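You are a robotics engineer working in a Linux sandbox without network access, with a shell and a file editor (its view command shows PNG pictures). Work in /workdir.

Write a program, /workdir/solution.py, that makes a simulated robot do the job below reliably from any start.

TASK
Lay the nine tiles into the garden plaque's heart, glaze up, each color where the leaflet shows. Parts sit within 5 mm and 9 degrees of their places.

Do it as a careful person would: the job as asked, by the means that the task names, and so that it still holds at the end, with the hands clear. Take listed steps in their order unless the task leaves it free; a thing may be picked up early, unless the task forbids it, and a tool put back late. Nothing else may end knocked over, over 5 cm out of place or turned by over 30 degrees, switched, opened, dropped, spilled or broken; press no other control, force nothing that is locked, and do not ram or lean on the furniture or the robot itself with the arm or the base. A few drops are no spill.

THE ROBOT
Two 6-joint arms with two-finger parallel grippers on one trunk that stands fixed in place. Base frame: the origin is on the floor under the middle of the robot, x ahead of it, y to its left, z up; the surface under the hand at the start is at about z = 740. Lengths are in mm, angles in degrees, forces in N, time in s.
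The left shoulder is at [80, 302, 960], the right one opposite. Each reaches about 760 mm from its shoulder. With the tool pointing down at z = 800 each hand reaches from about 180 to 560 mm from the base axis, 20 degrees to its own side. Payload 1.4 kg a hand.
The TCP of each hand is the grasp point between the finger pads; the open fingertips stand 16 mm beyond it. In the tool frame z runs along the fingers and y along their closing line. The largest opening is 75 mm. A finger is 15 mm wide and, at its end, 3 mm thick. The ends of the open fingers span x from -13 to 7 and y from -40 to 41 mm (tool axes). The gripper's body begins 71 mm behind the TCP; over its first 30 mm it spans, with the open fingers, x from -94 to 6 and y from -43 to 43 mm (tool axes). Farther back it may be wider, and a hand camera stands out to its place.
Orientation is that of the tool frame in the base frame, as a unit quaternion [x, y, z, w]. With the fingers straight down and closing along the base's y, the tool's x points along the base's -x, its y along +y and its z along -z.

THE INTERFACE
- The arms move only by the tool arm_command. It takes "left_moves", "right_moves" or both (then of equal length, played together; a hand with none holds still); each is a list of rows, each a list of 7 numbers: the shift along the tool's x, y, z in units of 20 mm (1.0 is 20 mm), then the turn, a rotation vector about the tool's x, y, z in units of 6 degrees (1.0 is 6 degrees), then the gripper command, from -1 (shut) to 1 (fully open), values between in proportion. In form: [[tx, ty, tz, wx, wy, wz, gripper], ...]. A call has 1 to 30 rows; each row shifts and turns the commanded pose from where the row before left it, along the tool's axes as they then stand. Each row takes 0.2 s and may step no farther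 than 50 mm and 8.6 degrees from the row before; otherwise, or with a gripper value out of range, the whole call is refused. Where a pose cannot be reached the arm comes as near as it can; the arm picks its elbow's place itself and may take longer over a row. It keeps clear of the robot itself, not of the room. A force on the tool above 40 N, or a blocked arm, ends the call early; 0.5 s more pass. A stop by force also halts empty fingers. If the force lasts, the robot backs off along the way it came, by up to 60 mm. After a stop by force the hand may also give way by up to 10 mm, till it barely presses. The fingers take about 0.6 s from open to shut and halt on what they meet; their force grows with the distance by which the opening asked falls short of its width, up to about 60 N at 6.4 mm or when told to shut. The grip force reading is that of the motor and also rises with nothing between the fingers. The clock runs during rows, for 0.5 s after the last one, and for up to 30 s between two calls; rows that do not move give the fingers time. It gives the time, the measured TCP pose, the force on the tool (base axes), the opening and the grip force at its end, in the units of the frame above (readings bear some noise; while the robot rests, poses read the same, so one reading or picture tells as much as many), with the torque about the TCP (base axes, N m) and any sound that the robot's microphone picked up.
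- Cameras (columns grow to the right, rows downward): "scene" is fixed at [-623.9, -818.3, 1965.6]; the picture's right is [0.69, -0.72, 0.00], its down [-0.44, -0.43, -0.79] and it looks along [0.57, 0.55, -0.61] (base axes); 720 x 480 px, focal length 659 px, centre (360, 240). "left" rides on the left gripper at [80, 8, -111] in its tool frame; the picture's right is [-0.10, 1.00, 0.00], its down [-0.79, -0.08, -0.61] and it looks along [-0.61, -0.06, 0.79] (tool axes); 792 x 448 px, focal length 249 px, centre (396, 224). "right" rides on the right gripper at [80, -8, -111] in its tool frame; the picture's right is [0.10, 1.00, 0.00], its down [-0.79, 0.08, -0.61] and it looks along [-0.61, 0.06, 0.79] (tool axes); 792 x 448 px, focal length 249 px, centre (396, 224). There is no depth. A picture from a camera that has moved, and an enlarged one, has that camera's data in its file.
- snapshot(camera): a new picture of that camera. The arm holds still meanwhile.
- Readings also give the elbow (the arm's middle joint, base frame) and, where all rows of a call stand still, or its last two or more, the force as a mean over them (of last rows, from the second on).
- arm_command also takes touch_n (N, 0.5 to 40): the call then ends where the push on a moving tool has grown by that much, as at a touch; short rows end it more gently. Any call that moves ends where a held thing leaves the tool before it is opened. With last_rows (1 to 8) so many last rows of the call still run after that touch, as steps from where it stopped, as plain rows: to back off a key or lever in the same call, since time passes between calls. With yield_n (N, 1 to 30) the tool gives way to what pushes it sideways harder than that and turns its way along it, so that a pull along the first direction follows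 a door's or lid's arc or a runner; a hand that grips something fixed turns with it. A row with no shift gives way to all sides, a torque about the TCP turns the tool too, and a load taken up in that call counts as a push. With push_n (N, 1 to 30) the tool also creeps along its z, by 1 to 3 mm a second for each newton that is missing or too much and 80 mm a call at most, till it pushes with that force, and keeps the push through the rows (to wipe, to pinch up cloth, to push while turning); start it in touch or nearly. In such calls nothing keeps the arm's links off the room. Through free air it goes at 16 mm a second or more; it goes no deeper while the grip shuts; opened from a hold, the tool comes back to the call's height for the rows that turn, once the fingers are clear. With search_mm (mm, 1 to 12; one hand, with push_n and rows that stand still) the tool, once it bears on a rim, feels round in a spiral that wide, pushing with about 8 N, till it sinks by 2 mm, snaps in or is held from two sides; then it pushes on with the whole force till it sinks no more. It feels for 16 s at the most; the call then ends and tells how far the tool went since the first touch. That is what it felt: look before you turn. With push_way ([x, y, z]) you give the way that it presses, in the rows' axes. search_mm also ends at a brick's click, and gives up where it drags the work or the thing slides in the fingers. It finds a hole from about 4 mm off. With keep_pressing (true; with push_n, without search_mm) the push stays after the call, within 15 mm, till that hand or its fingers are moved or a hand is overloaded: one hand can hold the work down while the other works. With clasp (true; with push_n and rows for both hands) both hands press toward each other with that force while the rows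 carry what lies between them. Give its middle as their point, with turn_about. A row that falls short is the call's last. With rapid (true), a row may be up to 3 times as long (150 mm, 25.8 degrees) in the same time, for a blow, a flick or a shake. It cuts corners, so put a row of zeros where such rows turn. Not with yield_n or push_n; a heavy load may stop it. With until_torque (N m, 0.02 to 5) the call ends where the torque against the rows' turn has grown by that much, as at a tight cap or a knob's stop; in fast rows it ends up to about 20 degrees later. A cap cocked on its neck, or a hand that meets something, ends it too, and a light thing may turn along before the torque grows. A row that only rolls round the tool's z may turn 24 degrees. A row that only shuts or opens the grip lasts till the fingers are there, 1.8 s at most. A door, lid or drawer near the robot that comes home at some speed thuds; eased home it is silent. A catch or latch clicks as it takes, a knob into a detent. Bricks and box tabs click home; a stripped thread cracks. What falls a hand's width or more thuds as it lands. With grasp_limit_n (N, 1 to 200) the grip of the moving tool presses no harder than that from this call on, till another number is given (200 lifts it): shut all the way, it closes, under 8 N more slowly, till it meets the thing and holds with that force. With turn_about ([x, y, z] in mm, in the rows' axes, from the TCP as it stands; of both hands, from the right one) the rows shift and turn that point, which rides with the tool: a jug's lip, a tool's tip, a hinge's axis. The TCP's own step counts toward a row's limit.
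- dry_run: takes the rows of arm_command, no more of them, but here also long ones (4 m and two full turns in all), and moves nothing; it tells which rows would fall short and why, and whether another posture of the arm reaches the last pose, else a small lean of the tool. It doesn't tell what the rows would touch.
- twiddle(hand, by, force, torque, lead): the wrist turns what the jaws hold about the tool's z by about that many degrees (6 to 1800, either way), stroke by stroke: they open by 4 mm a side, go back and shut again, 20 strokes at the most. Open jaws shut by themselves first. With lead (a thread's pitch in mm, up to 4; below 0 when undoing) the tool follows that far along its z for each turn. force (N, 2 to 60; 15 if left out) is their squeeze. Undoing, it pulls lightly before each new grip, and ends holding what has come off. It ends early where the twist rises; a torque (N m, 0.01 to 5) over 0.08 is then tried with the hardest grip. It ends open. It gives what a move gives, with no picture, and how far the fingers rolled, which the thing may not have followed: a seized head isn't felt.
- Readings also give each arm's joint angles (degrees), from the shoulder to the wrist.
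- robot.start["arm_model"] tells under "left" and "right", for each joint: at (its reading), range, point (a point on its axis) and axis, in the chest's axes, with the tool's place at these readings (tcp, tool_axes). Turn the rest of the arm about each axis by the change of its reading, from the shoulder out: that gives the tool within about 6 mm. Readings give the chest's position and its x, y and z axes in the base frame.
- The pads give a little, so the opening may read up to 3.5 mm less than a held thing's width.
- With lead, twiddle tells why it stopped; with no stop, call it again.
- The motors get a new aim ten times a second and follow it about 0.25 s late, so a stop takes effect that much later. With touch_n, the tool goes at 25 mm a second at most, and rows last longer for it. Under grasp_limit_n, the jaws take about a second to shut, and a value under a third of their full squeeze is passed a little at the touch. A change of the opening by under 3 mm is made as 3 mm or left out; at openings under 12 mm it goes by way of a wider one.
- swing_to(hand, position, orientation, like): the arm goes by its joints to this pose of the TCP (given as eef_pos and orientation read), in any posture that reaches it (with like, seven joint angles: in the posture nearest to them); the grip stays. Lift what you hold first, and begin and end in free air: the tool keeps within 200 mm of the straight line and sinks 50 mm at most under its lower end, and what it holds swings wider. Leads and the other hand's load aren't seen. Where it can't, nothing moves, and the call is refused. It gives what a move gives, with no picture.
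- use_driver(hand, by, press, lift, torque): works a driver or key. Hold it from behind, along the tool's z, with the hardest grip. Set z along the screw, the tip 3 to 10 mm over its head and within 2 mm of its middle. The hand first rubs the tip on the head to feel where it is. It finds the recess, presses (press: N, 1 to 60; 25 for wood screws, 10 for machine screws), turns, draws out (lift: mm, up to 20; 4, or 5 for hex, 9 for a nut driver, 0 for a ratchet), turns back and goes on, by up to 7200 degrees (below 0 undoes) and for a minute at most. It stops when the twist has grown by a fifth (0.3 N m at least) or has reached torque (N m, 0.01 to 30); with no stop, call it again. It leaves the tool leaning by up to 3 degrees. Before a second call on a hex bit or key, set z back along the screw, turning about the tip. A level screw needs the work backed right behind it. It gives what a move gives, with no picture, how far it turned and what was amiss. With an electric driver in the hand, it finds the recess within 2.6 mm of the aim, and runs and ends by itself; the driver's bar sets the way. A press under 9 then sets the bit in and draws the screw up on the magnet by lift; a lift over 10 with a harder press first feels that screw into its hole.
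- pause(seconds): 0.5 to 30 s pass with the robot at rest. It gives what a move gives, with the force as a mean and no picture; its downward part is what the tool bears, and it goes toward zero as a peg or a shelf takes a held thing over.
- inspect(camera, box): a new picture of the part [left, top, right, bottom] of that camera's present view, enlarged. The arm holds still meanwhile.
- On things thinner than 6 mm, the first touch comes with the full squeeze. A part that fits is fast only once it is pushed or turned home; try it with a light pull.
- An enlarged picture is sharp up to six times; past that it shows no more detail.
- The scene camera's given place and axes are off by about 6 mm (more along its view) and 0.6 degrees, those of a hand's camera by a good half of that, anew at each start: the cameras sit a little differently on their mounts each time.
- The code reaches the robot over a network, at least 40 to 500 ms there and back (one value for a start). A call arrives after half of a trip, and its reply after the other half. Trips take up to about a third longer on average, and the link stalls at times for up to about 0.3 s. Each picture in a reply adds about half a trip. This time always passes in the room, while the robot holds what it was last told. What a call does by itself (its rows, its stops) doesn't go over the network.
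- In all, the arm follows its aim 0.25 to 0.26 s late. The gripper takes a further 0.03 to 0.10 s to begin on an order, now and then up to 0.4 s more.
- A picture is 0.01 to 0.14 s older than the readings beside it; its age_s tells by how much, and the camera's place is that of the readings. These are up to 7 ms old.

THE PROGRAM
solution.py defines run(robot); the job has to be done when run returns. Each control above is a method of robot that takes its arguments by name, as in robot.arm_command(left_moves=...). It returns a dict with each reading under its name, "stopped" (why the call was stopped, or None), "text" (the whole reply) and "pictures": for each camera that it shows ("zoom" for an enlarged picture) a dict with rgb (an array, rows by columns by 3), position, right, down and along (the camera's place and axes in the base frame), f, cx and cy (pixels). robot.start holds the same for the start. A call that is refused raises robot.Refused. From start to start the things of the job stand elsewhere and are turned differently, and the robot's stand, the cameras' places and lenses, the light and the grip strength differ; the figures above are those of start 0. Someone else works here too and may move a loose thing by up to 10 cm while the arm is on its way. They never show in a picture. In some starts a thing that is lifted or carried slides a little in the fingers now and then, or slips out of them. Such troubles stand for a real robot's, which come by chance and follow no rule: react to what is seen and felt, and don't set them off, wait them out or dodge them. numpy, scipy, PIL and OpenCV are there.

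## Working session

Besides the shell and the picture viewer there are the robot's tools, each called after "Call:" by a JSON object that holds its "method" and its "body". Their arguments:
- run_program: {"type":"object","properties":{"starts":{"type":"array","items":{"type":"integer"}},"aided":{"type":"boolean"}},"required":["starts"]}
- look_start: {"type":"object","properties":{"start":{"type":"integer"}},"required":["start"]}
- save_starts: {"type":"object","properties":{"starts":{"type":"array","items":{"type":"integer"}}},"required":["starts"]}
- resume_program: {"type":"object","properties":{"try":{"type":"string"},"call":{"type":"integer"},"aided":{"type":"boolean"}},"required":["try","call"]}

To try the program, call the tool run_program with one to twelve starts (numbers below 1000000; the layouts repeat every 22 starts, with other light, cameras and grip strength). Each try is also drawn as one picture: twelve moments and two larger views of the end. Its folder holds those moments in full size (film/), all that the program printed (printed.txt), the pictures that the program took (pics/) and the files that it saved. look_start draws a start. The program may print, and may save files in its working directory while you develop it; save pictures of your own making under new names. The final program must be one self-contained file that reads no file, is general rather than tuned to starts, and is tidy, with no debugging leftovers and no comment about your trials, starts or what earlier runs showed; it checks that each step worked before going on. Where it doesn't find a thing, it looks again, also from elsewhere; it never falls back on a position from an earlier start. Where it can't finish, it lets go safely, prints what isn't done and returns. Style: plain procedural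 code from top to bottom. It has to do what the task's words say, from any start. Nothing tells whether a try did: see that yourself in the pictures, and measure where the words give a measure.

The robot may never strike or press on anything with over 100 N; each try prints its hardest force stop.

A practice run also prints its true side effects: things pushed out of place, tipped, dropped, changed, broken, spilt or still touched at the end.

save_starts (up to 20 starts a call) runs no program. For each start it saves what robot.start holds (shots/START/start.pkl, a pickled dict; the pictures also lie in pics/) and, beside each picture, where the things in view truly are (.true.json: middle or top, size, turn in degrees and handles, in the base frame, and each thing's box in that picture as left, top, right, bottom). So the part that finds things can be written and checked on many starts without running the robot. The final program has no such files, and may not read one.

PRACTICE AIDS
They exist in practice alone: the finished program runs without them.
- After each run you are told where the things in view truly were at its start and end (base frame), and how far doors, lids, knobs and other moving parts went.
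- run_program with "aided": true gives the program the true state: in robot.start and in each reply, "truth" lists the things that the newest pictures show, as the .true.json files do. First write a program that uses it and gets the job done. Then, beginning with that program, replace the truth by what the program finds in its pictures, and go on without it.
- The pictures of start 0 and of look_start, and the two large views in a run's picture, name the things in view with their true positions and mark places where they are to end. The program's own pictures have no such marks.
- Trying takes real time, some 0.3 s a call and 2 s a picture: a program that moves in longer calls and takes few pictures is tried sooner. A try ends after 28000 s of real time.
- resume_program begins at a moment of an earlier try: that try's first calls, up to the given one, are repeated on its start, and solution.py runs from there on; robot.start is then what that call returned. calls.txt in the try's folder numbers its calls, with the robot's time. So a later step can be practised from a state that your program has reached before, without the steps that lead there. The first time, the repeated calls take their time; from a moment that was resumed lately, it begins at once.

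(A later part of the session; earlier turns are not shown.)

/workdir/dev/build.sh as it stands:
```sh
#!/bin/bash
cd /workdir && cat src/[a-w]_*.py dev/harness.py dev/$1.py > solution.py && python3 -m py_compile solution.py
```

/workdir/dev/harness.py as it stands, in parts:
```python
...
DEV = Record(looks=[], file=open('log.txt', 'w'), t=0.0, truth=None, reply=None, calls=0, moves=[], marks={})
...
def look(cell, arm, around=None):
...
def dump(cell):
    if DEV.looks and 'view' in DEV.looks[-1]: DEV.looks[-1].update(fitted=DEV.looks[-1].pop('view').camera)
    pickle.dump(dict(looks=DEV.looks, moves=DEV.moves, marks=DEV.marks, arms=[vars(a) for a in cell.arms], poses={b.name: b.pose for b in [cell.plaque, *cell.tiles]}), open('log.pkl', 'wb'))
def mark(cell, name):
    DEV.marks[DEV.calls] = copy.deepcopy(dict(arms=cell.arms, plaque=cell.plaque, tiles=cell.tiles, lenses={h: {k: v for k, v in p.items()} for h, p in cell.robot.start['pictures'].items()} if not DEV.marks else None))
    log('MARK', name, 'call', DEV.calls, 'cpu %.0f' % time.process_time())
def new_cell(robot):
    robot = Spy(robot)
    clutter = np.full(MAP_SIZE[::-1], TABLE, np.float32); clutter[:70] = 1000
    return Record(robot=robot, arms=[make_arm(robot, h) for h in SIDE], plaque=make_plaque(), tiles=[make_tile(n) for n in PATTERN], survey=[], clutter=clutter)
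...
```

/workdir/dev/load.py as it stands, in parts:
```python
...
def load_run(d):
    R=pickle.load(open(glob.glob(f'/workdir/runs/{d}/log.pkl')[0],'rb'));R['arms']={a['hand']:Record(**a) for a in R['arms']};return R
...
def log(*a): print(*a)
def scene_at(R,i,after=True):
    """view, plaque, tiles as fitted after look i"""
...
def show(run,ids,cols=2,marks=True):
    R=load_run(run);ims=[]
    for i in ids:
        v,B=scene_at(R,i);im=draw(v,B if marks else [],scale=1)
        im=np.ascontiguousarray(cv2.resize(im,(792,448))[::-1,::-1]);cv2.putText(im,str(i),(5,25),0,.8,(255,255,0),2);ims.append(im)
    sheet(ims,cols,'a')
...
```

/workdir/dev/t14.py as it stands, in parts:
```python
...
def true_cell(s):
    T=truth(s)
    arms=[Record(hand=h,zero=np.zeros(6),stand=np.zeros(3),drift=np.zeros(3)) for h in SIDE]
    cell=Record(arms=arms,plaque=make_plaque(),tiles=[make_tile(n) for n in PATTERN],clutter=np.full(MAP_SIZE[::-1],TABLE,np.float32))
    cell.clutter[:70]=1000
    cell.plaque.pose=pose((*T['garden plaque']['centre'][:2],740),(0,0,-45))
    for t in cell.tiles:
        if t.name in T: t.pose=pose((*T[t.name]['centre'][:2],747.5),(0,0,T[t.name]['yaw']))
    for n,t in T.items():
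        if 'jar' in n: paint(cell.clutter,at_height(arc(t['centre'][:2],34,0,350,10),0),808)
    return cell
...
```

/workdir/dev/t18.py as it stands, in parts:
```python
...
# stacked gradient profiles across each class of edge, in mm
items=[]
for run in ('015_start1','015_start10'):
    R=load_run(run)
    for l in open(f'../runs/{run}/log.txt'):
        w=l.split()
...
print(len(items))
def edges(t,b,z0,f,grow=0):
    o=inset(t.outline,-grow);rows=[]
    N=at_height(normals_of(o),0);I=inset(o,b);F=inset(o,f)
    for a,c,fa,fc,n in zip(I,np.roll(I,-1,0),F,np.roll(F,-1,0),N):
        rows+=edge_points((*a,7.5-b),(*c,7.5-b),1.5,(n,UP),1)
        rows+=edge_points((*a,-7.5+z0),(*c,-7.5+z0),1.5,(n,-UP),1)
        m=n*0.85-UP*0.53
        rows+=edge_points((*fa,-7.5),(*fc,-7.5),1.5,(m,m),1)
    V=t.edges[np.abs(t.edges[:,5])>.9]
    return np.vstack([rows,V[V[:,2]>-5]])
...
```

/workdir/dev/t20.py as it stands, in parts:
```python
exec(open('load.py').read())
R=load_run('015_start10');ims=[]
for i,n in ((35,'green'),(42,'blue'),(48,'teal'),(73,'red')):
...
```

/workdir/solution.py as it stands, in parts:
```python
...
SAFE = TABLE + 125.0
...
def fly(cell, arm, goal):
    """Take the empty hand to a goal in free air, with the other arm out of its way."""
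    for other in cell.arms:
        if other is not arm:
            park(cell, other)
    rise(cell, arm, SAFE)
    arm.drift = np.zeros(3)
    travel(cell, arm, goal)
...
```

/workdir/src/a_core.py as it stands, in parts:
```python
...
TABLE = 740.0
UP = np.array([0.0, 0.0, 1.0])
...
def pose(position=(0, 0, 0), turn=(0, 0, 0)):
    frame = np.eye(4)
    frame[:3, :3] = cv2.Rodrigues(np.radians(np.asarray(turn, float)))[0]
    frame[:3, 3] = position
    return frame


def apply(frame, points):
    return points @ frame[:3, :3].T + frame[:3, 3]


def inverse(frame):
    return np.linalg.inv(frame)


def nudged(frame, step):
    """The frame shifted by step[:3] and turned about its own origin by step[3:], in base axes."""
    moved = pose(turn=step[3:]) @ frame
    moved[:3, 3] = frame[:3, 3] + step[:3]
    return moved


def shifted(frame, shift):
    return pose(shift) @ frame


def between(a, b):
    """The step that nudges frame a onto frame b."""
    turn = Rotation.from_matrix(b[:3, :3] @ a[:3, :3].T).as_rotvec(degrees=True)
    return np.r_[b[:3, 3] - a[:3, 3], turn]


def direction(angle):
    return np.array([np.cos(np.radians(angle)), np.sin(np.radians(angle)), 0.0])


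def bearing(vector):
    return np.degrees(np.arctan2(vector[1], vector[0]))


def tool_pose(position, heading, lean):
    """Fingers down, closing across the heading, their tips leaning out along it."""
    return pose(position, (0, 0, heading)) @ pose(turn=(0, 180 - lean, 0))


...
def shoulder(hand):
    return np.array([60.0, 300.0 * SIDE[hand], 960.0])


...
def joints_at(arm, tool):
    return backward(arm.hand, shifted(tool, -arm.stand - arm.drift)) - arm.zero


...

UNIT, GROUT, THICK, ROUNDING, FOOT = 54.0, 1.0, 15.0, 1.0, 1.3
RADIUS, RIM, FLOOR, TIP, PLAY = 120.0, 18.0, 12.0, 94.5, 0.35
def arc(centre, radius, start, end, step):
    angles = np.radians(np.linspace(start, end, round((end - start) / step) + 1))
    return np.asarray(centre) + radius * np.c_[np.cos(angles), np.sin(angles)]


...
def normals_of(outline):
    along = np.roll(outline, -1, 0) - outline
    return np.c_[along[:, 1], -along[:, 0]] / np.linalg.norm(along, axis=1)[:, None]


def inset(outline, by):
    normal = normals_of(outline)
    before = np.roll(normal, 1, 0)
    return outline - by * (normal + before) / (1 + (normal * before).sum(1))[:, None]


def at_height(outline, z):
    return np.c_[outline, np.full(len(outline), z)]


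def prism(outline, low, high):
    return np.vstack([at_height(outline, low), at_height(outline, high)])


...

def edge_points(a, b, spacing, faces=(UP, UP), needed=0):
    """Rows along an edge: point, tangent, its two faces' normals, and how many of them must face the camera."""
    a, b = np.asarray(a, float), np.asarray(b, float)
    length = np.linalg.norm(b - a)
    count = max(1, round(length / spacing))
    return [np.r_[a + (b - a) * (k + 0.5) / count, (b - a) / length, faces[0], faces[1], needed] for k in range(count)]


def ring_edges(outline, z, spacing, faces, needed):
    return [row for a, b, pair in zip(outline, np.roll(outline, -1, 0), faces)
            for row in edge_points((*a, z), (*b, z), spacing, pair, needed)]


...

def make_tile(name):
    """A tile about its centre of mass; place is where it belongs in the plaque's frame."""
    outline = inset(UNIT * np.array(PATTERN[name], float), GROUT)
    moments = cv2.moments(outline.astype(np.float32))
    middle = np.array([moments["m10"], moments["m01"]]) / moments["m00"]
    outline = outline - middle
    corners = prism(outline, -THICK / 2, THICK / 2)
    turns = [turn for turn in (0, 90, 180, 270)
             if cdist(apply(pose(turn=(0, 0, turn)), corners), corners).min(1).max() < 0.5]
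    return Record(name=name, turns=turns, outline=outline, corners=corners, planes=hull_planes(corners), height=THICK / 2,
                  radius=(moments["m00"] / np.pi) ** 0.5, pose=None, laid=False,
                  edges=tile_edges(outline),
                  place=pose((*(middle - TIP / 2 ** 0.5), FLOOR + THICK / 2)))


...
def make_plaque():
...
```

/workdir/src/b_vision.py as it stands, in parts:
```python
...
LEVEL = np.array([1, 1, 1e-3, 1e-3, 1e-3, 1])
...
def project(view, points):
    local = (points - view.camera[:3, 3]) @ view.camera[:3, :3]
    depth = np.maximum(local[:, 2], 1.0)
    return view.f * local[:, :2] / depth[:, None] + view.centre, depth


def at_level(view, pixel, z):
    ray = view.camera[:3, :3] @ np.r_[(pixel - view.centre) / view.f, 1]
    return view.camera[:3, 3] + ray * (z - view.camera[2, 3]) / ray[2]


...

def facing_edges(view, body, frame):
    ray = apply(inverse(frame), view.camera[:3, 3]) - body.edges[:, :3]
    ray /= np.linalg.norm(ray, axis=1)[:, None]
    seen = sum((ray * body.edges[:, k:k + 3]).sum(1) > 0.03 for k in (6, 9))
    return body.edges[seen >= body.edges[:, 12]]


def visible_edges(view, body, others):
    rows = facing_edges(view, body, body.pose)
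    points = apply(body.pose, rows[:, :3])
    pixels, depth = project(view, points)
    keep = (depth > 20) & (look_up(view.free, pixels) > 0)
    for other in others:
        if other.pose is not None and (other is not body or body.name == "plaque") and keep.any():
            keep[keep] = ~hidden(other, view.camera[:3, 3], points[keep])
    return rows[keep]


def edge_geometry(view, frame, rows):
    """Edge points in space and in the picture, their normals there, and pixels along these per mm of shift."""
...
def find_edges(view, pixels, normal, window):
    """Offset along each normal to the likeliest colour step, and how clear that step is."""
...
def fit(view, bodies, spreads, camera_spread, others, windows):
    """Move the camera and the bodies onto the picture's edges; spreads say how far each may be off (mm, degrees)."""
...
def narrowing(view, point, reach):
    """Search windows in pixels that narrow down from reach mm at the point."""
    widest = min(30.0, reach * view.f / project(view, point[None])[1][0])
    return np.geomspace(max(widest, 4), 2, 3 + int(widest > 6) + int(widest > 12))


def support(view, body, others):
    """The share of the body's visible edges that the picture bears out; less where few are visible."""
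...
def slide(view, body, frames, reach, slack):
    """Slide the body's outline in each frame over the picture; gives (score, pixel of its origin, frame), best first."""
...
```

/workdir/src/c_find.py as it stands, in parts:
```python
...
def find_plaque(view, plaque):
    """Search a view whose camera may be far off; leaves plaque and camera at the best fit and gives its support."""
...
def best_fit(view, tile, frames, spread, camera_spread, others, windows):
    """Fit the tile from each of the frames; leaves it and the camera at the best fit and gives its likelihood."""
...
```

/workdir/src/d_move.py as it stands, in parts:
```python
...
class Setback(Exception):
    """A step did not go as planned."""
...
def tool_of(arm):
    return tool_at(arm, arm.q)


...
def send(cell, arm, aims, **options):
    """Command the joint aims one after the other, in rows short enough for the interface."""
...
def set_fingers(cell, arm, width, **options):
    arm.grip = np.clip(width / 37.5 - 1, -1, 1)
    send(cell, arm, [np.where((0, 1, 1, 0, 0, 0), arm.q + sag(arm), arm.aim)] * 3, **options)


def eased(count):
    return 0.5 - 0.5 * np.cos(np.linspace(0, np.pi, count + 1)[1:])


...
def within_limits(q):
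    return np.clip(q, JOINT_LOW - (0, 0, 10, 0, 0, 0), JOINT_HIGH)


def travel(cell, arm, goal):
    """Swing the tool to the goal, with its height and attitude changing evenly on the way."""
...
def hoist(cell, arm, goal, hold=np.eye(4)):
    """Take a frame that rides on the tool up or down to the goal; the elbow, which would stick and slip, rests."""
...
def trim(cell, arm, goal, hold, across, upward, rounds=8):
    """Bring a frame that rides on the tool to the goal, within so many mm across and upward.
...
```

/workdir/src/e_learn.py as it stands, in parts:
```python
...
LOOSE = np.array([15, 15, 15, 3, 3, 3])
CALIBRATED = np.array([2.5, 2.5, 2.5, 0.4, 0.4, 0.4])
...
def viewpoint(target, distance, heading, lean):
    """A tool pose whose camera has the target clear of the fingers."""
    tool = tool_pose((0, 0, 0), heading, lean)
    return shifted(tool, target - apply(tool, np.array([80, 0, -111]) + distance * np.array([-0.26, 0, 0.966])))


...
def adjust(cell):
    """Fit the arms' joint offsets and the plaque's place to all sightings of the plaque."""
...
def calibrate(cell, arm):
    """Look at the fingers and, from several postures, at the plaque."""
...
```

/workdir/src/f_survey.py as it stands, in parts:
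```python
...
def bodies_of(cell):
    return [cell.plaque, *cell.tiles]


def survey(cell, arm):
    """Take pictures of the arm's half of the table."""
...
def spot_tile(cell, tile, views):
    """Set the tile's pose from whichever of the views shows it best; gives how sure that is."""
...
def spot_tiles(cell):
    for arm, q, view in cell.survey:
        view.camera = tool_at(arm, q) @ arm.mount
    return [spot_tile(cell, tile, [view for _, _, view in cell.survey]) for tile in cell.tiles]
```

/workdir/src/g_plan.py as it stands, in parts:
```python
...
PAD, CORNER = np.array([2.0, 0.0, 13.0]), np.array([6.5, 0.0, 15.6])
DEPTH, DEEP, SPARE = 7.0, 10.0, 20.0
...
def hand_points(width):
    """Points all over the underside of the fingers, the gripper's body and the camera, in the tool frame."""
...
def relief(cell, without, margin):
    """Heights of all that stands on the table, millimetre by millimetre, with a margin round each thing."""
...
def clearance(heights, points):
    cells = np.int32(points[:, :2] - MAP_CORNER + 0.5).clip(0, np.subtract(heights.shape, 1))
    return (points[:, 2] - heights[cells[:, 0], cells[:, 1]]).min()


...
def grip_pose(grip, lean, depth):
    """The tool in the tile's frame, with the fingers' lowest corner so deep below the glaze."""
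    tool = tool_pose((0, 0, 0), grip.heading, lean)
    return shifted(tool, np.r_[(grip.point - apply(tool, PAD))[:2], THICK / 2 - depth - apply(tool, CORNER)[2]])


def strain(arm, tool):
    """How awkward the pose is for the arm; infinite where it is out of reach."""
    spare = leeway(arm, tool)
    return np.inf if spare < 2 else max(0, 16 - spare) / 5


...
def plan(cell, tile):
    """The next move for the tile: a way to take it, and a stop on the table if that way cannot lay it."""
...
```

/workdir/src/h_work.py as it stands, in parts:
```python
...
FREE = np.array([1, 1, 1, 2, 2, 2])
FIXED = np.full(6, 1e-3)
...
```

View /workdir/tmp/a.png

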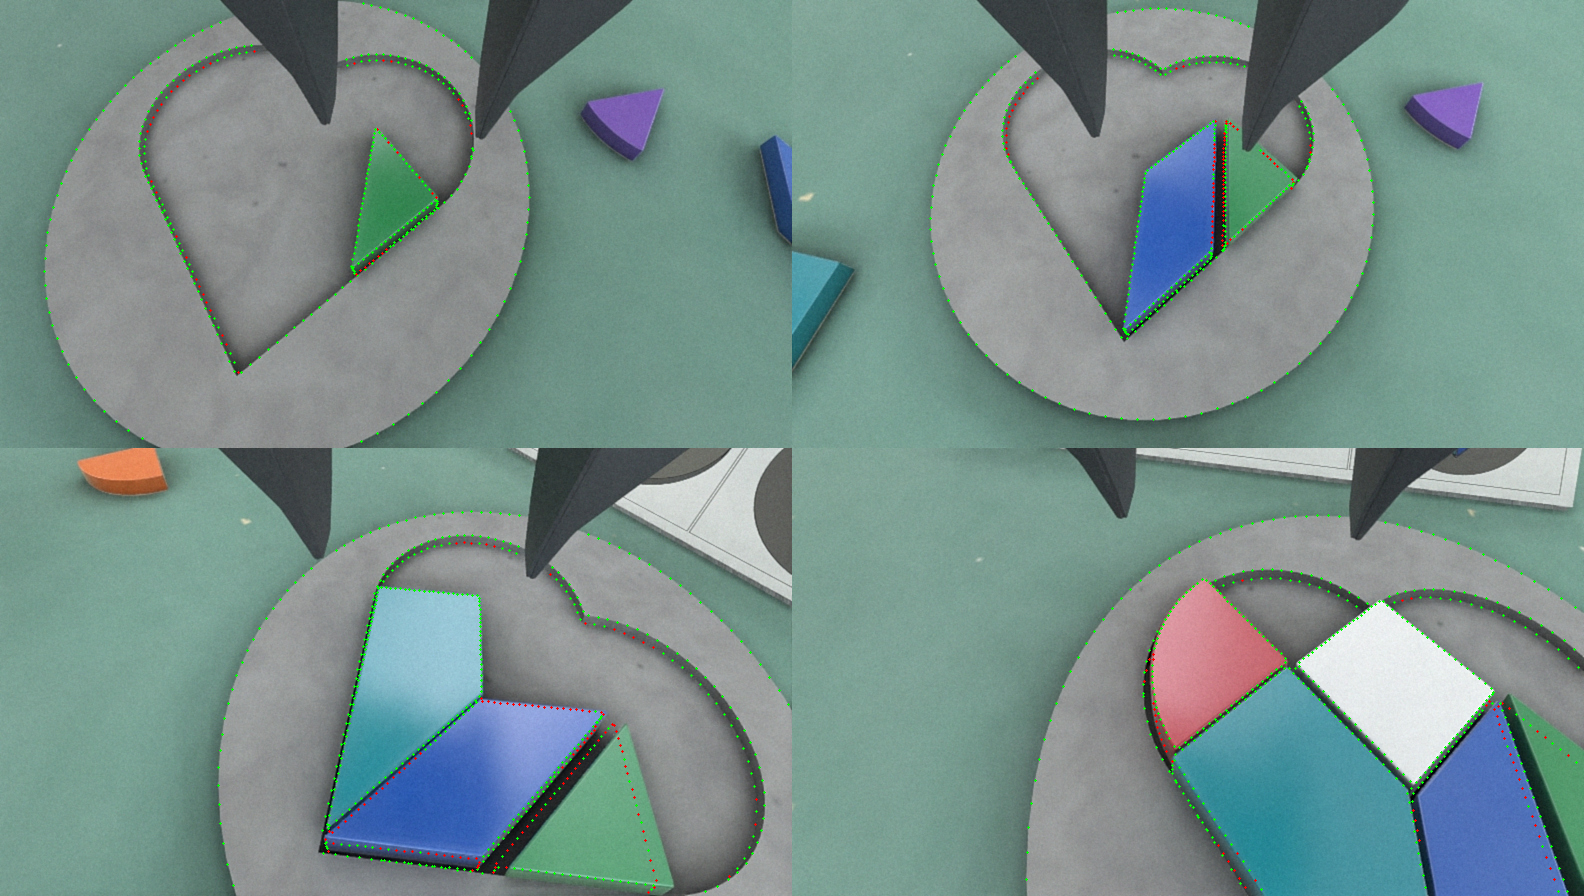

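```bash
cd /workdir/dev && cat > t21.py <<'EOF'
exec(open('load.py').read())
V=[]
for run in ('015_start1','015_start10'):
    R=load_run(run)
    for l in open(f'../runs/{run}/log.txt'):
        w=l.split()
        if w[1]=='look': i=int(w[2]);f=float(w[4][2:])
        if (w[1]=='EXAMINE' or (w[1]=='plaque' and R['looks'][i]['held'] and f>300 and i%3==0)) and len(R['looks'][i]['laid'])<=3:
            v,B=scene_at(R,i);V.append((v,v.camera,B[0].pose,[b for b in B[1:] if b.laid or b.name==w[2] or b.name==R['looks'][i]['held']],w[1]=='EXAMINE'))
print(len(V))
def score(p,tiles=False):
    globals().update(RADIUS=p[0],FLOOR=p[1],PLAY=p[2],TIP=p[3],RIM=p[4]);P=make_plaque();tot=[];Z=[]
    for v,cam,pp,o,ex in V:
        v.camera=cam;P.pose=pp;fit(v,[P],[FIXED],LOOSE,[P]+o,(9,6,4,3,2))
        rows=visible_edges(v,P,[P]+o);pts,px,nrm,slope=edge_geometry(v,P.pose,rows);off,w=find_edges(v,px,nrm,5)
        tot.append(np.minimum(np.abs(off),2)[w>.3].mean())
        if tiles and ex:
            for b in o:
                k=b.pose;sc=best_fit(v,b,[k,shifted(k,-UP)],3*FREE,FIXED,[P]+o,(6,4,3,2))
                if sc>.9: Z.append(b.pose[2,3]-740-FLOOR-7.5)
                b.pose=k
    if tiles: print(np.array(Z),np.median(Z))
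    return np.mean(tot)
p=[120,12,.35,94.5,18];print(score(p,True))
for rnd in range(3):
    for k,d in enumerate((.4,.4,.3,.25,.6)):
        vals=p[k]+d*np.arange(-2,3)/(1+rnd*.5);out=[]
        for x in vals:
            q=list(p);q[k]=x
            if k==4:q[1]+=x-p[4]
            out.append(score(q))
        x=round(float(vals[int(np.argmin(out))]),2)
        if k==4:p[1]+=x-p[4]
        p[k]=x;print(k,np.array(out)*100,p,flush=True)
print(score(p,True))
EOF
time python3 t21.py
```

```text
19
[2.4  2.62 1.   0.48 2.73 3.15 2.12 1.2  1.47] 2.1207251134942453
0.22483638795905
0 [46.16 32.54 22.48 26.08 37.09] [120.0, 12, 0.35, 94.5, 18]
1 [47.44 33.27 22.48 35.8  51.82] [120.0, 12.0, 0.35, 94.5, 18]
2 [39.97 27.35 22.48 35.05 50.73] [120.0, 12.0, 0.35, 94.5, 18]
3 [29.93 25.25 22.48 23.81 27.27] [120.0, 12.0, 0.35, 94.5, 18]
4 [22.32 21.9  22.48 22.84 22.47] [120.0, 11.399999999999999, 0.35, 94.5, 17.4]
0 [36.46 28.44 21.9  23.03 29.55] [120.0, 11.399999999999999, 0.35, 94.5, 17.4]
1 [37.38 28.5  21.9  28.87 40.82] [120.0, 11.4, 0.35, 94.5, 17.4]
2 [30.92 23.39 21.9  29.73 39.18] [120.0, 11.4, 0.35, 94.5, 17.4]
3 [26.26 23.55 21.9  22.8  24.74] [120.0, 11.4, 0.35, 94.5, 17.4]
4 [22.26 21.99 21.9  22.54 22.35] [120.0, 11.4, 0.35, 94.5, 17.4]
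0 [32.4  26.76 21.9  21.88 26.13] [120.2, 11.4, 0.35, 94.5, 17.4]
1 [33.12 26.5  21.88 25.89 34.41] [120.2, 11.4, 0.35, 94.5, 17.4]
2 [32.5  26.5  21.88 22.71 28.61] [120.2, 11.4, 0.35, 94.5, 17.4]
3 [24.5  22.88 21.88 22.01 23.3 ] [120.2, 11.4, 0.35, 94.5, 17.4]
4 [22.53 21.92 21.88 21.95 22.62] [120.2, 11.4, 0.35, 94.5, 17.4]
[2.82 2.81 1.13 0.78 3.31 3.59 2.26 1.38 1.79] 2.257537966262907
0.2188291438686207
real	1m20.311s
user	1m18.618s
sys	0m0.209s
```

```bash
cd /workdir && python3 - <<'EOF'
p='src/a_core.py'; s=open(p).read()
s=s.replace('''def edge_points(a, b, spacing, faces=(UP, UP), needed=0):
    """Rows along an edge: point, tangent, its two faces' normals, and how many of them must face the camera."""
    a, b = np.asarray(a, float), np.asarray(b, float)
    length = np.linalg.norm(b - a)
    count = max(1, round(length / spacing))
    return [np.r_[a + (b - a) * (k + 0.5) / count, (b - a) / length, faces[0], faces[1], needed] for k in range(count)]
''','''def edge_points(a, b, spacing, faces=(UP, UP), needed=0, rounding=0.0):
    """Rows along an edge: point, tangent, its two faces' normals, how many must face the camera, and its radius."""
    a, b = np.asarray(a, float), np.asarray(b, float)
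    length = np.linalg.norm(b - a)
    count = max(1, round(length / spacing))
    return [np.r_[a + (b - a) * (k + 0.5) / count, (b - a) / length, faces[0], faces[1], needed, rounding]
            for k in range(count)]
''')
old=s[s.index('def ring_edges'):s.index('def make_tile')]
new='''def ring_edges(outline, z, spacing, faces, needed, rounding=0.0):
    return [row for a, b, pair in zip(outline, np.roll(outline, -1, 0), faces)
            for row in edge_points((*a, z), (*b, z), spacing, pair, needed, rounding)]


def wall_edges(outline, low, high, spacing, facing, rounding=0.0):
    """The edges of a prism, or with facing -1 those of a recess."""
    normals = facing * at_height(normals_of(outline), 0)
    return (ring_edges(outline, high, spacing, [(n, UP) for n in normals], 1, rounding)
            + ring_edges(outline, low, spacing, [(n, -facing * UP) for n in normals], 1 + (facing < 0), rounding))


def tile_edges(outline):
    """The rounded edges of the glazed body, and those of its bare foot."""
    normals, core = at_height(normals_of(outline), 0), inset(outline, ROUNDING)
    low, high = FOOT + ROUNDING - THICK / 2, THICK / 2 - ROUNDING
    rows = wall_edges(core, low, high, 2.5, 1, ROUNDING)
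    rows += ring_edges(inset(outline, 0.8), -THICK / 2, 4, [[0.85 * n - 0.53 * UP] * 2 for n in normals], 1)
    for corner, normal, before in zip(core, normals, np.roll(normals, 1, 0)):
        if normal @ before < 0.9:
            rows += edge_points((*corner, low), (*corner, high), 2.5, (normal, before), 1, ROUNDING)
    return np.array(rows)


'''
s=s.replace(old,new)
open(p,'w').write(s)
p='src/b_vision.py'; s=open(p).read()
old=s[s.index('def facing_edges'):s.index('def visible_edges')]
new='''def facing_edges(view, body, frame):
    """The edges that face the camera, rounded ones at the line where they show."""
    rows = body.edges.copy()
    ray = apply(inverse(frame), view.camera[:3, 3]) - rows[:, :3]
    ray /= np.linalg.norm(ray, axis=1)[:, None]
    seen = sum((ray * rows[:, k:k + 3]).sum(1) > 0.03 for k in (6, 9))
    crease, grazed = rows[:, 6:9] + rows[:, 9:12], np.cross(rows[:, 3:6], ray)
    outward = np.where(seen[:, None] == 1, grazed * np.sign((grazed * crease).sum(1))[:, None], crease)
    rows[:, :3] += rows[:, 13:] * outward / (np.linalg.norm(outward, axis=1)[:, None] + 1e-9)
    return rows[seen >= rows[:, 12]]


'''
s=s.replace(old,new)
open(p,'w').write(s)
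EOF
cd dev && cat > t22.py <<'EOF'
src=open('t21.py').read();exec(src[:src.index('p=[120,12')])
VP=V
src=open('t18.py').read();exec(src[src.index('items=[]'):src.index('def edges')])
W=[]
for R,i,n in items[::3]:
    v,B=scene_at(R,i);W.append((v,[b for b in B if b.name==n][0]))
for r,f in ((1,1.3),(1,1.0),(1,1.6),(.8,1.3),(1.2,1.3),(1.2,1.0),(.8,1.5)):
    ROUNDING,FOOT=r,f;tot=[]
    for v,t0 in W:
        t=make_tile(t0.name);best=9
        for dz in(0,-1):
            t.pose=shifted(t0.pose,dz*UP);fit(v,[t],[3*FREE],FIXED,[],(6,4,3,2))
            rows=visible_edges(v,t,[]);pts,px,nrm,slope=edge_geometry(v,t.pose,rows);off,w=find_edges(v,px,nrm,5)
            best=min(best,np.minimum(np.abs(off)/np.linalg.norm(slope,axis=1),.5)[w>.3].mean())
        tot.append(best)
    for _,_,_,o,_ in V:
        for b in o: b.edges=make_tile(b.name).edges
    print(r,f,np.mean(tot));score([120,12,.35,94.5,18],True)
EOF
python3 t22.py
```

```text
19
50
1 1.3 0.0796794667921078
[ 0.69  1.07 -0.2   0.09  1.68  1.33  1.74 -0.05  0.22] 0.6940543076970016
1 1.0 0.09538287935125175
[ 0.66  1.   -0.2   0.1   1.34  1.32  1.76 -0.05  0.22] 0.6646977701260539
1 1.6 0.08764837254967621
[ 0.74  1.14 -0.2   0.09  1.79  1.35  1.78 -0.05  0.22] 0.7395649862778555
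0.8 1.3 0.08518483619067102
[ 0.44  0.83 -0.36 -0.23  1.21  1.24  1.2  -0.2   0.02] 0.4397341932266272
1.2 1.3 0.0801777719582625
[ 0.9   1.28 -0.05  0.4   2.16  1.48  0.12  0.78  0.41] 0.7807523964389702
1.2 1.0 0.08844453064707793
[ 0.86  1.2  -0.05  0.42  1.84  1.47  0.12  0.41] 0.6375579617631502
0.8 1.5 0.08114196962431149
[ 0.47  0.88 -0.36 -0.23  1.02  1.24  1.22 -0.2   0.02] 0.46791315011432744
```

```bash
cd /workdir && sed -i 's/ROUNDING, FOOT = 54.0, 1.0, 15.0, 1.0, 1.3/ROUNDING, FOOT = 54.0, 1.0, 15.0, 0.9, 1.35/' src/a_core.py && cat > src/h_watch.py <<'EOF'


# ---------------------------------------------------------------- looking closely

FREE = np.array([1, 1, 1, 2, 2, 2])
FIXED = np.full(6, 1e-3)


def surroundings(tile, frame, margin):
    return apply(frame, prism(arc((0, 0), np.hypot(*tile.outline.T).max() + margin, 0, 315, 45), -THICK / 2, THICK / 2))


def follow_camera(arm, view):
    """Take the fitted camera's word for where the hand is."""
    arm.drift = arm.drift + (view.camera @ inverse(arm.mount) - tool_of(arm))[:3, 3]


def flattened(frame, level):
    return pose((*frame[:2, 3], level + THICK / 2), (0, 0, bearing(frame[:3, 0])))


def shifts_of(view, body, turns, reach):
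    """The body's pose, turned and slid level to where the picture suggests, best first."""
    origin = body.pose[:3, 3]
    scale = view.f / project(view, origin[None])[1][0]
    frames = [nudged(body.pose, np.r_[0, 0, 0, 0, 0, turn]) for turn in turns]
    found = slide(view, body, frames, int(min(reach * scale, 110)) + 2, max(1.5, 0.8 * scale))
    return [shifted(frame, at_level(view, pixel, origin[2]) - origin) for _, pixel, frame in found]


def on_plaque(cell, tile):
    return cdist(apply(tile.pose, tile.corners)[:, :2], cell.plaque.pose[None, :2, 3]).min() < RADIUS - 3


def watch(cell, arm, tile, reach):
    """Look closely at a tile that should lie within reach mm of its pose, and bring that up to date."""
    known = tile.pose
    if on_plaque(cell, tile):
        return examine(cell, arm, tile)
    view = look(cell, arm, surroundings(tile, known, reach))
    frames = [known] + shifts_of(view, tile, range(-8, 9, 4), reach)[:2]
    score = best_fit(view, tile, frames, 10 * LEVEL, CALIBRATED, bodies_of(cell), narrowing(view, known[:3, 3], 2.5))
    log('watch', tile.name, round(score, 2), between(known, tile.pose), 'cam', between(tool_of(arm) @ arm.mount, view.camera))
    if score < 0.65:
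        tile.pose = known
        return False
    follow_camera(arm, view)
    return True


def see_held(arm, view, reach):
    """Find how the tile sits in the fingers, if that is within reach mm of how it sat."""
    tile, tool = arm.held, view.camera @ inverse(arm.mount)
    known = tile.pose = tool @ arm.hold
    pad = apply(tool, PAD)
    frames = [known, shifted(known, -UP)] + shifts_of(view, tile, (-6, -3, 0, 3, 6), reach)[:1]
    for angles in (), (-6, 6, -14, 14):
        frames += [pose(pad, angle * tool[:3, 1]) @ pose(-pad) @ frame for angle in angles for frame in frames[::2]]
        score = best_fit(view, tile, frames, 3 * FREE, FIXED, [], narrowing(view, pad, reach / 2))
        if score > 0.85:
            break
    log('held', tile.name, round(score, 2), between(known, tile.pose), 'lvl', tile.pose[2, :2] * 57.3, 'depth %.1f' % (THICK / 2 - apply(inverse(tile.pose) @ tool, CORNER)[2]))
    if score < 0.6:
        tile.pose = known
        raise Setback(f"the {tile.name} tile is not seen in the fingers")
    arm.hold = inverse(tool) @ tile.pose


def see_plaque(cell, arm, view):
    """Find where the hand is from the plaque's edges, and then how the laid tiles lie."""
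    plaque, given, best = cell.plaque, view.camera, (0.0, view.camera)
    for reach, shift in (4, 0), (2, 0), (9, 0), (3, 3), (3, -3):
        view.camera = shifted(given, shift * given[:3, 1])
        fit(view, [plaque], [FIXED], CALIBRATED * (1 + (reach > 5)), bodies_of(cell), narrowing(view, plaque.pose[:3, 3], reach))
        best = max(best, (support(view, plaque, bodies_of(cell)), view.camera), key=lambda item: item[0])
        if best[0] > 0.8:
            break
    score, view.camera = best
    log('plaque', round(score, 2), reach, between(given, view.camera))
    if score < 0.6:
        view.camera = given
        return False
    follow_camera(arm, view)
    if arm.held:
        arm.held.pose = view.camera @ inverse(arm.mount) @ arm.hold
    for tile in cell.tiles:
        if tile.laid:
            known = tile.pose
            frames = [known] + shifts_of(view, tile, (-3, 0, 3), 5)[:1]
            if best_fit(view, tile, frames, 2 * LEVEL, FIXED, bodies_of(cell), narrowing(view, known[:3, 3], 2)) < 0.6:
                tile.pose = known
    return True


def regain_plaque(cell, arm):
    """Search a full picture for the plaque, which someone may have moved with all that lies in it."""
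    view, known = look(cell, arm), cell.plaque.pose
    given, riders = view.camera, [tile for tile in cell.tiles if tile.pose is not None and on_plaque(cell, tile)]
    if find_plaque(view, cell.plaque) < 0.6:
        cell.plaque.pose = known
        raise Setback("the plaque is not in sight")
    found = given @ inverse(view.camera) @ cell.plaque.pose
    cell.plaque.pose = pose((*found[:2, 3], TABLE), (0, 0, bearing(found[:3, 0])))
    for tile in riders:
        tile.pose = cell.plaque.pose @ inverse(known) @ tile.pose


def raised(tile):
    """How far the tile's highest corner stands above those of a tile that lies in the heart."""
    return apply(tile.pose, tile.corners)[:, 2].max() - (TABLE + FLOOR + THICK)


def examine(cell, arm, tile):
    """Look at the plaque and a tile on it: flat in the heart if the picture allows, else propped up."""
    tile.laid, bodies = False, bodies_of(cell)
    view = look(cell, arm, surroundings(tile, tile.pose, 55))
    if not see_plaque(cell, arm, view):
        regain_plaque(cell, arm)
        raise Setback("the plaque was not where it had been")
    known, windows = tile.pose, narrowing(view, tile.pose[:3, 3], 3)
    tile.pose = flattened(known, TABLE + FLOOR)
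    frames = [tile.pose] + shifts_of(view, tile, range(-9, 10, 3), 12)[:2]
    level = best_fit(view, tile, frames, 4 * LEVEL, FIXED, bodies, windows)
    flat = tile.pose
    frames = [flat, known] + [nudged(flat, np.r_[0, 0, rise, tilt * direction(angle)]) for angle in range(0, 360, 45)
                              for rise, tilt in ((3, 7), (7, 16)) if level < 0.9]
    free = best_fit(view, tile, frames, 3 * FREE, FIXED, bodies, windows)
    log('EXAMINE', tile.name, 'flat %.2f' % level, between(cell.plaque.pose @ tile.place, flat)[[0, 1, 5]], 'free %.2f raised %.1f' % (free, raised(tile)), between(cell.plaque.pose @ tile.place, tile.pose))
    if max(level, free) < 0.6:
        tile.pose = known
        return False
    if raised(tile) < 3.5 or free < level + 0.05:
        tile.pose, tile.laid = flat, True
    return True
EOF
cat > src/i_work.py <<'EOF'
EOF
rm src/h_work.py; cat > src/i_work.py <<'EOF'


# ---------------------------------------------------------------- taking and laying tiles

SQUEEZE = 25.0
HOVER = 30.0
CARRY = TABLE + 52.0
RELEASE = RIM + 4.0 - FLOOR


def come_down(cell, arm, goal, hold):
    """Line up a frame that rides on the tool above the goal and lower it there."""
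    trim(cell, arm, goal, hold, 1.5, np.inf)
    hoist(cell, arm, goal, hold)
    log('  down', between(tool_of(arm) @ hold, goal), arm.aim - arm.q)


def approach(cell, arm, tile, tool):
    """Take the empty hand high over a tool pose and make sure that the tile still lies as it did."""
    planned = tile.pose
    fly(cell, arm, shifted(tool, (SAFE - tool[2, 3]) * UP))
    if not watch(cell, arm, tile, 25):
        tile.lost = True
        raise Setback(f"the {tile.name} tile is not where it was seen")
    if np.abs(between(planned, tile.pose)).max() > 15:
        raise Setback(f"the {tile.name} tile has moved")


def take(cell, tile, way):
    """Pinch the tile by the top of its sides and lift it."""
    arm, grip, tip = way.arm, grip_pose(way.grip, way.lean, DEPTH), pose(CORNER)
    arm.grip = 1.0
    approach(cell, arm, tile, tile.pose @ grip)
    arm.grip = (way.grip.width + SPARE) / 37.5 - 1
    travel(cell, arm, shifted(tile.pose @ grip, HOVER * UP))
    come_down(cell, arm, tile.pose @ grip @ tip, tip)
    if way.lean < 45 and not watch(cell, arm, tile, 6):
        raise Setback(f"the {tile.name} tile is not between the fingers")
    trim(cell, arm, tile.pose @ grip @ tip, tip, 1.5, 1.2)
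    miss = between(tool_of(arm) @ tip, tile.pose @ grip @ tip)
    log('  before closing', miss)
    if np.abs(miss[:3]).max() > 2.5:
        raise Setback(f"the fingers did not come to rest around the {tile.name} tile")
    set_fingers(cell, arm, 0, grasp_limit_n=SQUEEZE)
    log('  closed', arm.width, round(way.grip.width, 1), DEV.reply[arm.hand + '_grasp_force'], between(tool_of(arm) @ tip, tile.pose @ grip @ tip))
    if not -5 < arm.width - way.grip.width < 3:
        raise Setback(f"the fingers did not close on the {tile.name} tile")
    arm.held, arm.hold, tile.laid = tile, inverse(tool_of(arm)) @ tile.pose, False
    arm.hold[1, 3] -= apply(arm.hold, way.grip.point)[1]
    rise(cell, arm, tool_of(arm)[2, 3] + CARRY - apply(tile.pose, tile.corners)[:, 2].min())
    log('  lifted', (tool_of(arm) @ arm.hold)[2, 3] - 7.5, arm.aim - arm.q)


def let_go(cell, arm):
    """Open the fingers a little and draw them straight up."""
    set_fingers(cell, arm, arm.width + 14)
    arm.held = None
    rise(cell, arm, SAFE)


def set_down(cell, arm, stop):
    """Put the held tile down on the table."""
    tile = arm.held
    travel(cell, arm, shifted(stop, (CARRY - TABLE) * UP) @ inverse(arm.hold))
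    see_held(arm, look(cell, arm, surroundings(tile, tool_of(arm) @ arm.hold, 10)), 6)
    hoist(cell, arm, shifted(stop, -3 * UP), arm.hold)
    log('  set down', between(tool_of(arm) @ arm.hold, stop))
    tile.pose = flattened(tool_of(arm) @ arm.hold, TABLE)
    let_go(cell, arm)


def gaps(points, outline):
    """Distances of the points from a polygon, below zero inside it."""
    outline = np.float32(outline[:, :2])
    return -np.array([cv2.pointPolygonTest(outline, (float(x), float(y)), True) for x, y in points[:, :2]])


def seats(cell, tile):
    """Two poses over the tile's place: clear of the laid tiles to come down, and clear of the rim to let go."""
    back = inverse(cell.plaque.pose)
    laid = [apply(back @ other.pose, at_height(other.outline, 0)) for other in cell.tiles if other.laid]
    edge = apply(tile.place, at_height(np.vstack([tile.outline + t * (np.roll(tile.outline, -1, 0) - tile.outline)
                                                  for t in np.arange(0, 1, 1 / (1 + 60 // len(tile.outline)))]), 0))

    def room(shift):
        points = edge + np.r_[shift, 0]
        return (-gaps(points, cell.plaque.outline),
                min([9] + [min(gaps(points, other).min(), gaps(other, points).min()) for other in laid]))

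    def coming_down(shift):
        return max(0, 4.0 - room(shift)[1]) ** 2 + 0.03 * shift @ shift

    def letting_go(shift):
        wall, tiles = room(shift)
        return max(0, 2.5 - wall.min()) ** 2 + 0.2 * max(0, 1.2 - tiles) ** 2 + 0.02 * shift @ shift

    start = dict(initial_simplex=[(0, 0), (1, 0), (0, 1)], xatol=0.05)
    shifts = [minimize(cost, np.zeros(2), method="Nelder-Mead", options=start).x for cost in (coming_down, letting_go)]
    log('  entry', shifts[0], 'seat', shifts[1])
    return [cell.plaque.pose @ shifted(tile.place, np.r_[shift, RELEASE]) for shift in shifts]


def hover_over_place(cell, arm):
    """Carry the held tile over its place, level, and see how it and the plaque lie."""
    tile = arm.held
    for _ in range(3):
        above = shifted(cell.plaque.pose @ tile.place, (RELEASE + HOVER + 5) * UP)
        arm.hold = min((arm.hold @ pose(turn=(0, 0, turn)) for turn in tile.turns),
                       key=lambda hold: strain(arm, above @ inverse(hold)))
        travel(cell, arm, above @ inverse(arm.hold))
        view = look(cell, arm, surroundings(tile, shifted(above, -20 * UP), 60))
        see_held(arm, view, 6)
        if not see_plaque(cell, arm, view):
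            regain_plaque(cell, arm)
        elif np.abs(between(tile.pose, above)[3:]).max() < 3:
            return
    raise Setback(f"the {tile.name} tile does not come level over its place")


def lay(cell, arm):
    """Lower the held tile beside its neighbours, line it up over its place and let go."""
    tile = arm.held
    arm.drift = np.zeros(3)
    hover_over_place(cell, arm)
    entry, seat = seats(cell, tile)
    come_down(cell, arm, entry, arm.hold)
    trim(cell, arm, entry, arm.hold, 2.5, 1.5)
    for _ in range(7):
        view = look(cell, arm, surroundings(tile, tool_of(arm) @ arm.hold, 45))
        see_held(arm, view, 3)
        if not see_plaque(cell, arm, view):
            break
        miss = between(tile.pose, seat)
        log('  miss', miss, arm.aim - arm.q)
        if np.hypot(*miss[:2]) < 0.9 and abs(miss[5]) < 1.2 and miss[2] > -3.5:
            tile.pose = shifted(seat, -RELEASE * UP)
            let_go(cell, arm)
            return
        if miss[2] < -3:
            trim(cell, arm, entry, arm.hold, 1.5, 1.5)
        trim(cell, arm, seat, arm.hold, 0.7, 1.5)
    raise Setback(f"the {tile.name} tile did not come to rest over its place")


# ---------------------------------------------------------------- sliding tiles

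def fingertip_ways(cell, start, end, heights, headings, leans):
    """Ways for the shut fingers' lowest corner to go from one point to another, with their costs."""
    points = hand_points(0)
    for arm in cell.arms:
        for heading in headings(arm):
            for lean in leans:
                attitude = tool_pose((0, 0, 0), heading, lean) @ pose(-CORNER)
                tools = [shifted(attitude, point) for point in np.linspace(start, end, 6)]
                cost = (lean / 30) ** 2 + strain(arm, tools[0]) + strain(arm, tools[-1])
                if cost < np.inf and min(clearance(heights, apply(tool, points)) for tool in tools) > 2:
                    yield Record(arm=arm, cost=cost, start=tools[0], end=tools[-1])


def draw_near(cell, tile):
    """Slide a tile that no grip reaches toward the robot, with a fingertip on its glaze."""
    heights, ways = relief(cell, tile, 6), []
    middle = apply(tile.pose, THICK / 2 * UP)
    nearest = min(cell.arms, key=lambda arm: np.linalg.norm(shoulder(arm.hand) - middle))
    inward = bearing(shoulder(nearest.hand) - middle)
    for turn in range(-60, 61, 15):
        for length in (40, 70, 100, 130):
            step = length * direction(inward + turn)
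            swept = np.vstack([surroundings(tile, shifted(tile.pose, t * step), 2) for t in np.linspace(0.3, 1, 8)])
            if clearance(heights, swept + UP) > 0:
                touch = middle + 0.35 * tile.radius * direction(inward + turn)
                for way in fingertip_ways(cell, touch, touch + step, heights,
                                          lambda arm: [inward + 180] * (arm is nearest), range(20, 57, 4)):
                    ways.append((way.cost - length * np.cos(np.radians(turn)) / 20, way, step))
    if not ways:
        raise Setback(f"the {tile.name} tile is out of reach")
    _, way, step = min(ways, key=lambda item: item[0])
    arm, planned = way.arm, tile.pose
    arm.grip = 1.0
    approach(cell, arm, tile, way.start)
    start, end = (shifted(tool, (tile.pose - planned)[:3, 3]) for tool in (way.start, way.end))
    arm.grip = -1.0
    travel(cell, arm, shifted(start, HOVER * UP))
    trim(cell, arm, start @ pose(CORNER), pose(CORNER), 2, np.inf)
    hoist(cell, arm, shifted(start, -PRESS * UP))
    log('  pressed', between(tool_of(arm), start), arm.aim - arm.q, DEV.reply[arm.hand + '_ft_force'])
    before = tool_of(arm)
    aims = [joints_at(arm, shifted(start, t * (end - start)[:3, 3] - PRESS * UP)) for t in eased(16)]
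    send(cell, arm, [within_limits(aim) for aim in aims])
    log('  dragged', between(before, tool_of(arm)), step, arm.aim - arm.q, DEV.reply[arm.hand + '_ft_force'])
    tile.pose = shifted(tile.pose, (apply(tool_of(arm), CORNER) - apply(before, CORNER)) * (1, 1, 0))
    rise(cell, arm, SAFE)
    tile.lost = True


PRESS = 25.0
EOF
cat >> src/f_survey.py <<'EOF'


def look_down(cell, point):
    """Bring the nearer arm's camera over the point."""
    arm = min(cell.arms, key=lambda arm: np.linalg.norm(shoulder(arm.hand) - point) - 100 * (not arm.parked))
    offset = point - shoulder(arm.hand)
    arm.grip = 1.0
    fly(cell, arm, viewpoint(point, 290, bearing(offset), np.clip((np.hypot(*offset[:2]) - 350) / 10, 12, 35)))
    return arm


def find_again(cell, tile):
    """Look for a tile about where it was last known, and then all over the table."""
    known = tile.pose
    if known is not None:
        view = look(cell, look_down(cell, np.r_[known[:2, 3], TABLE]))
        score = spot_tile(cell, tile, [view])
        log('again', tile.name, score, tile.pose is not None and between(known, tile.pose))
        if score > 0.75:
            tile.lost = False
            return
    for arm in sorted(cell.arms, key=lambda arm: arm.parked):
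        cell.survey.clear()
        survey(cell, arm)
        if spot_tile(cell, tile, [view for _, _, view in cell.survey]) > 0.75:
            tile.lost = False
            return
    tile.pose = known
    raise Setback(f"the {tile.name} tile is nowhere to be seen")
EOF
sed -i 's/pose=None, laid=False,/pose=None, laid=False, lost=False,/' src/a_core.py
cat > dev/x8.py <<'EOF'
def run(robot):
    cell = new_cell(robot)
    try:
        for arm in cell.arms:
            calibrate(cell, arm); survey(cell, arm)
            log('cal', arm.hand, len(arm.sightings), 'worst', adjust(cell), arm.zero, arm.stand, cell.plaque.pose[:3, 3], bearing(cell.plaque.pose[:3, 0]))
        log('spotted', np.array(spot_tiles(cell)))
        for tile in cell.tiles:
            for attempt in range(5):
                mark(cell, tile.name)
                try:
                    if tile.lost or tile.pose is None: find_again(cell, tile)
                    way, stop = plan(cell, tile)
                    if way is None: log('NO WAY', tile.name); draw_near(cell, tile); continue
                    log('PLAN', tile.name, way.arm.hand, way.grip.heading, way.lean, 'stop' if stop is not None else 'direct')
                    take(cell, tile, way)
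                    if stop is not None: set_down(cell, way.arm, stop); continue
                    lay(cell, way.arm); examine(cell, way.arm, tile)
                    break
                except Setback as e:
                    log('SETBACK', e)
                    for arm in cell.arms:
                        if arm.held: let_go(cell, arm)
            dump(cell)
    except Exception:
        log(traceback.format_exc()); print('EXC')
    dump(cell)
EOF
python3 - <<'EOF'
p='/workdir/dev/t14.py'; s=open(p).read()
s=s.replace("    cell.plaque.pose=pose((*T['garden plaque']['centre'][:2],740),(0,0,-45))","    cell.plaque.pose=pose((*(T['garden plaque']['centre'][:2] if 'garden plaque' in T else {3:(565,-50),4:(565,0),17:(515,-50)}.get(s,(515,-50))),740),(0,0,-45))")
open(p,'w').write(s)
EOF
dev/build.sh x8
```

```text
(no output)
```

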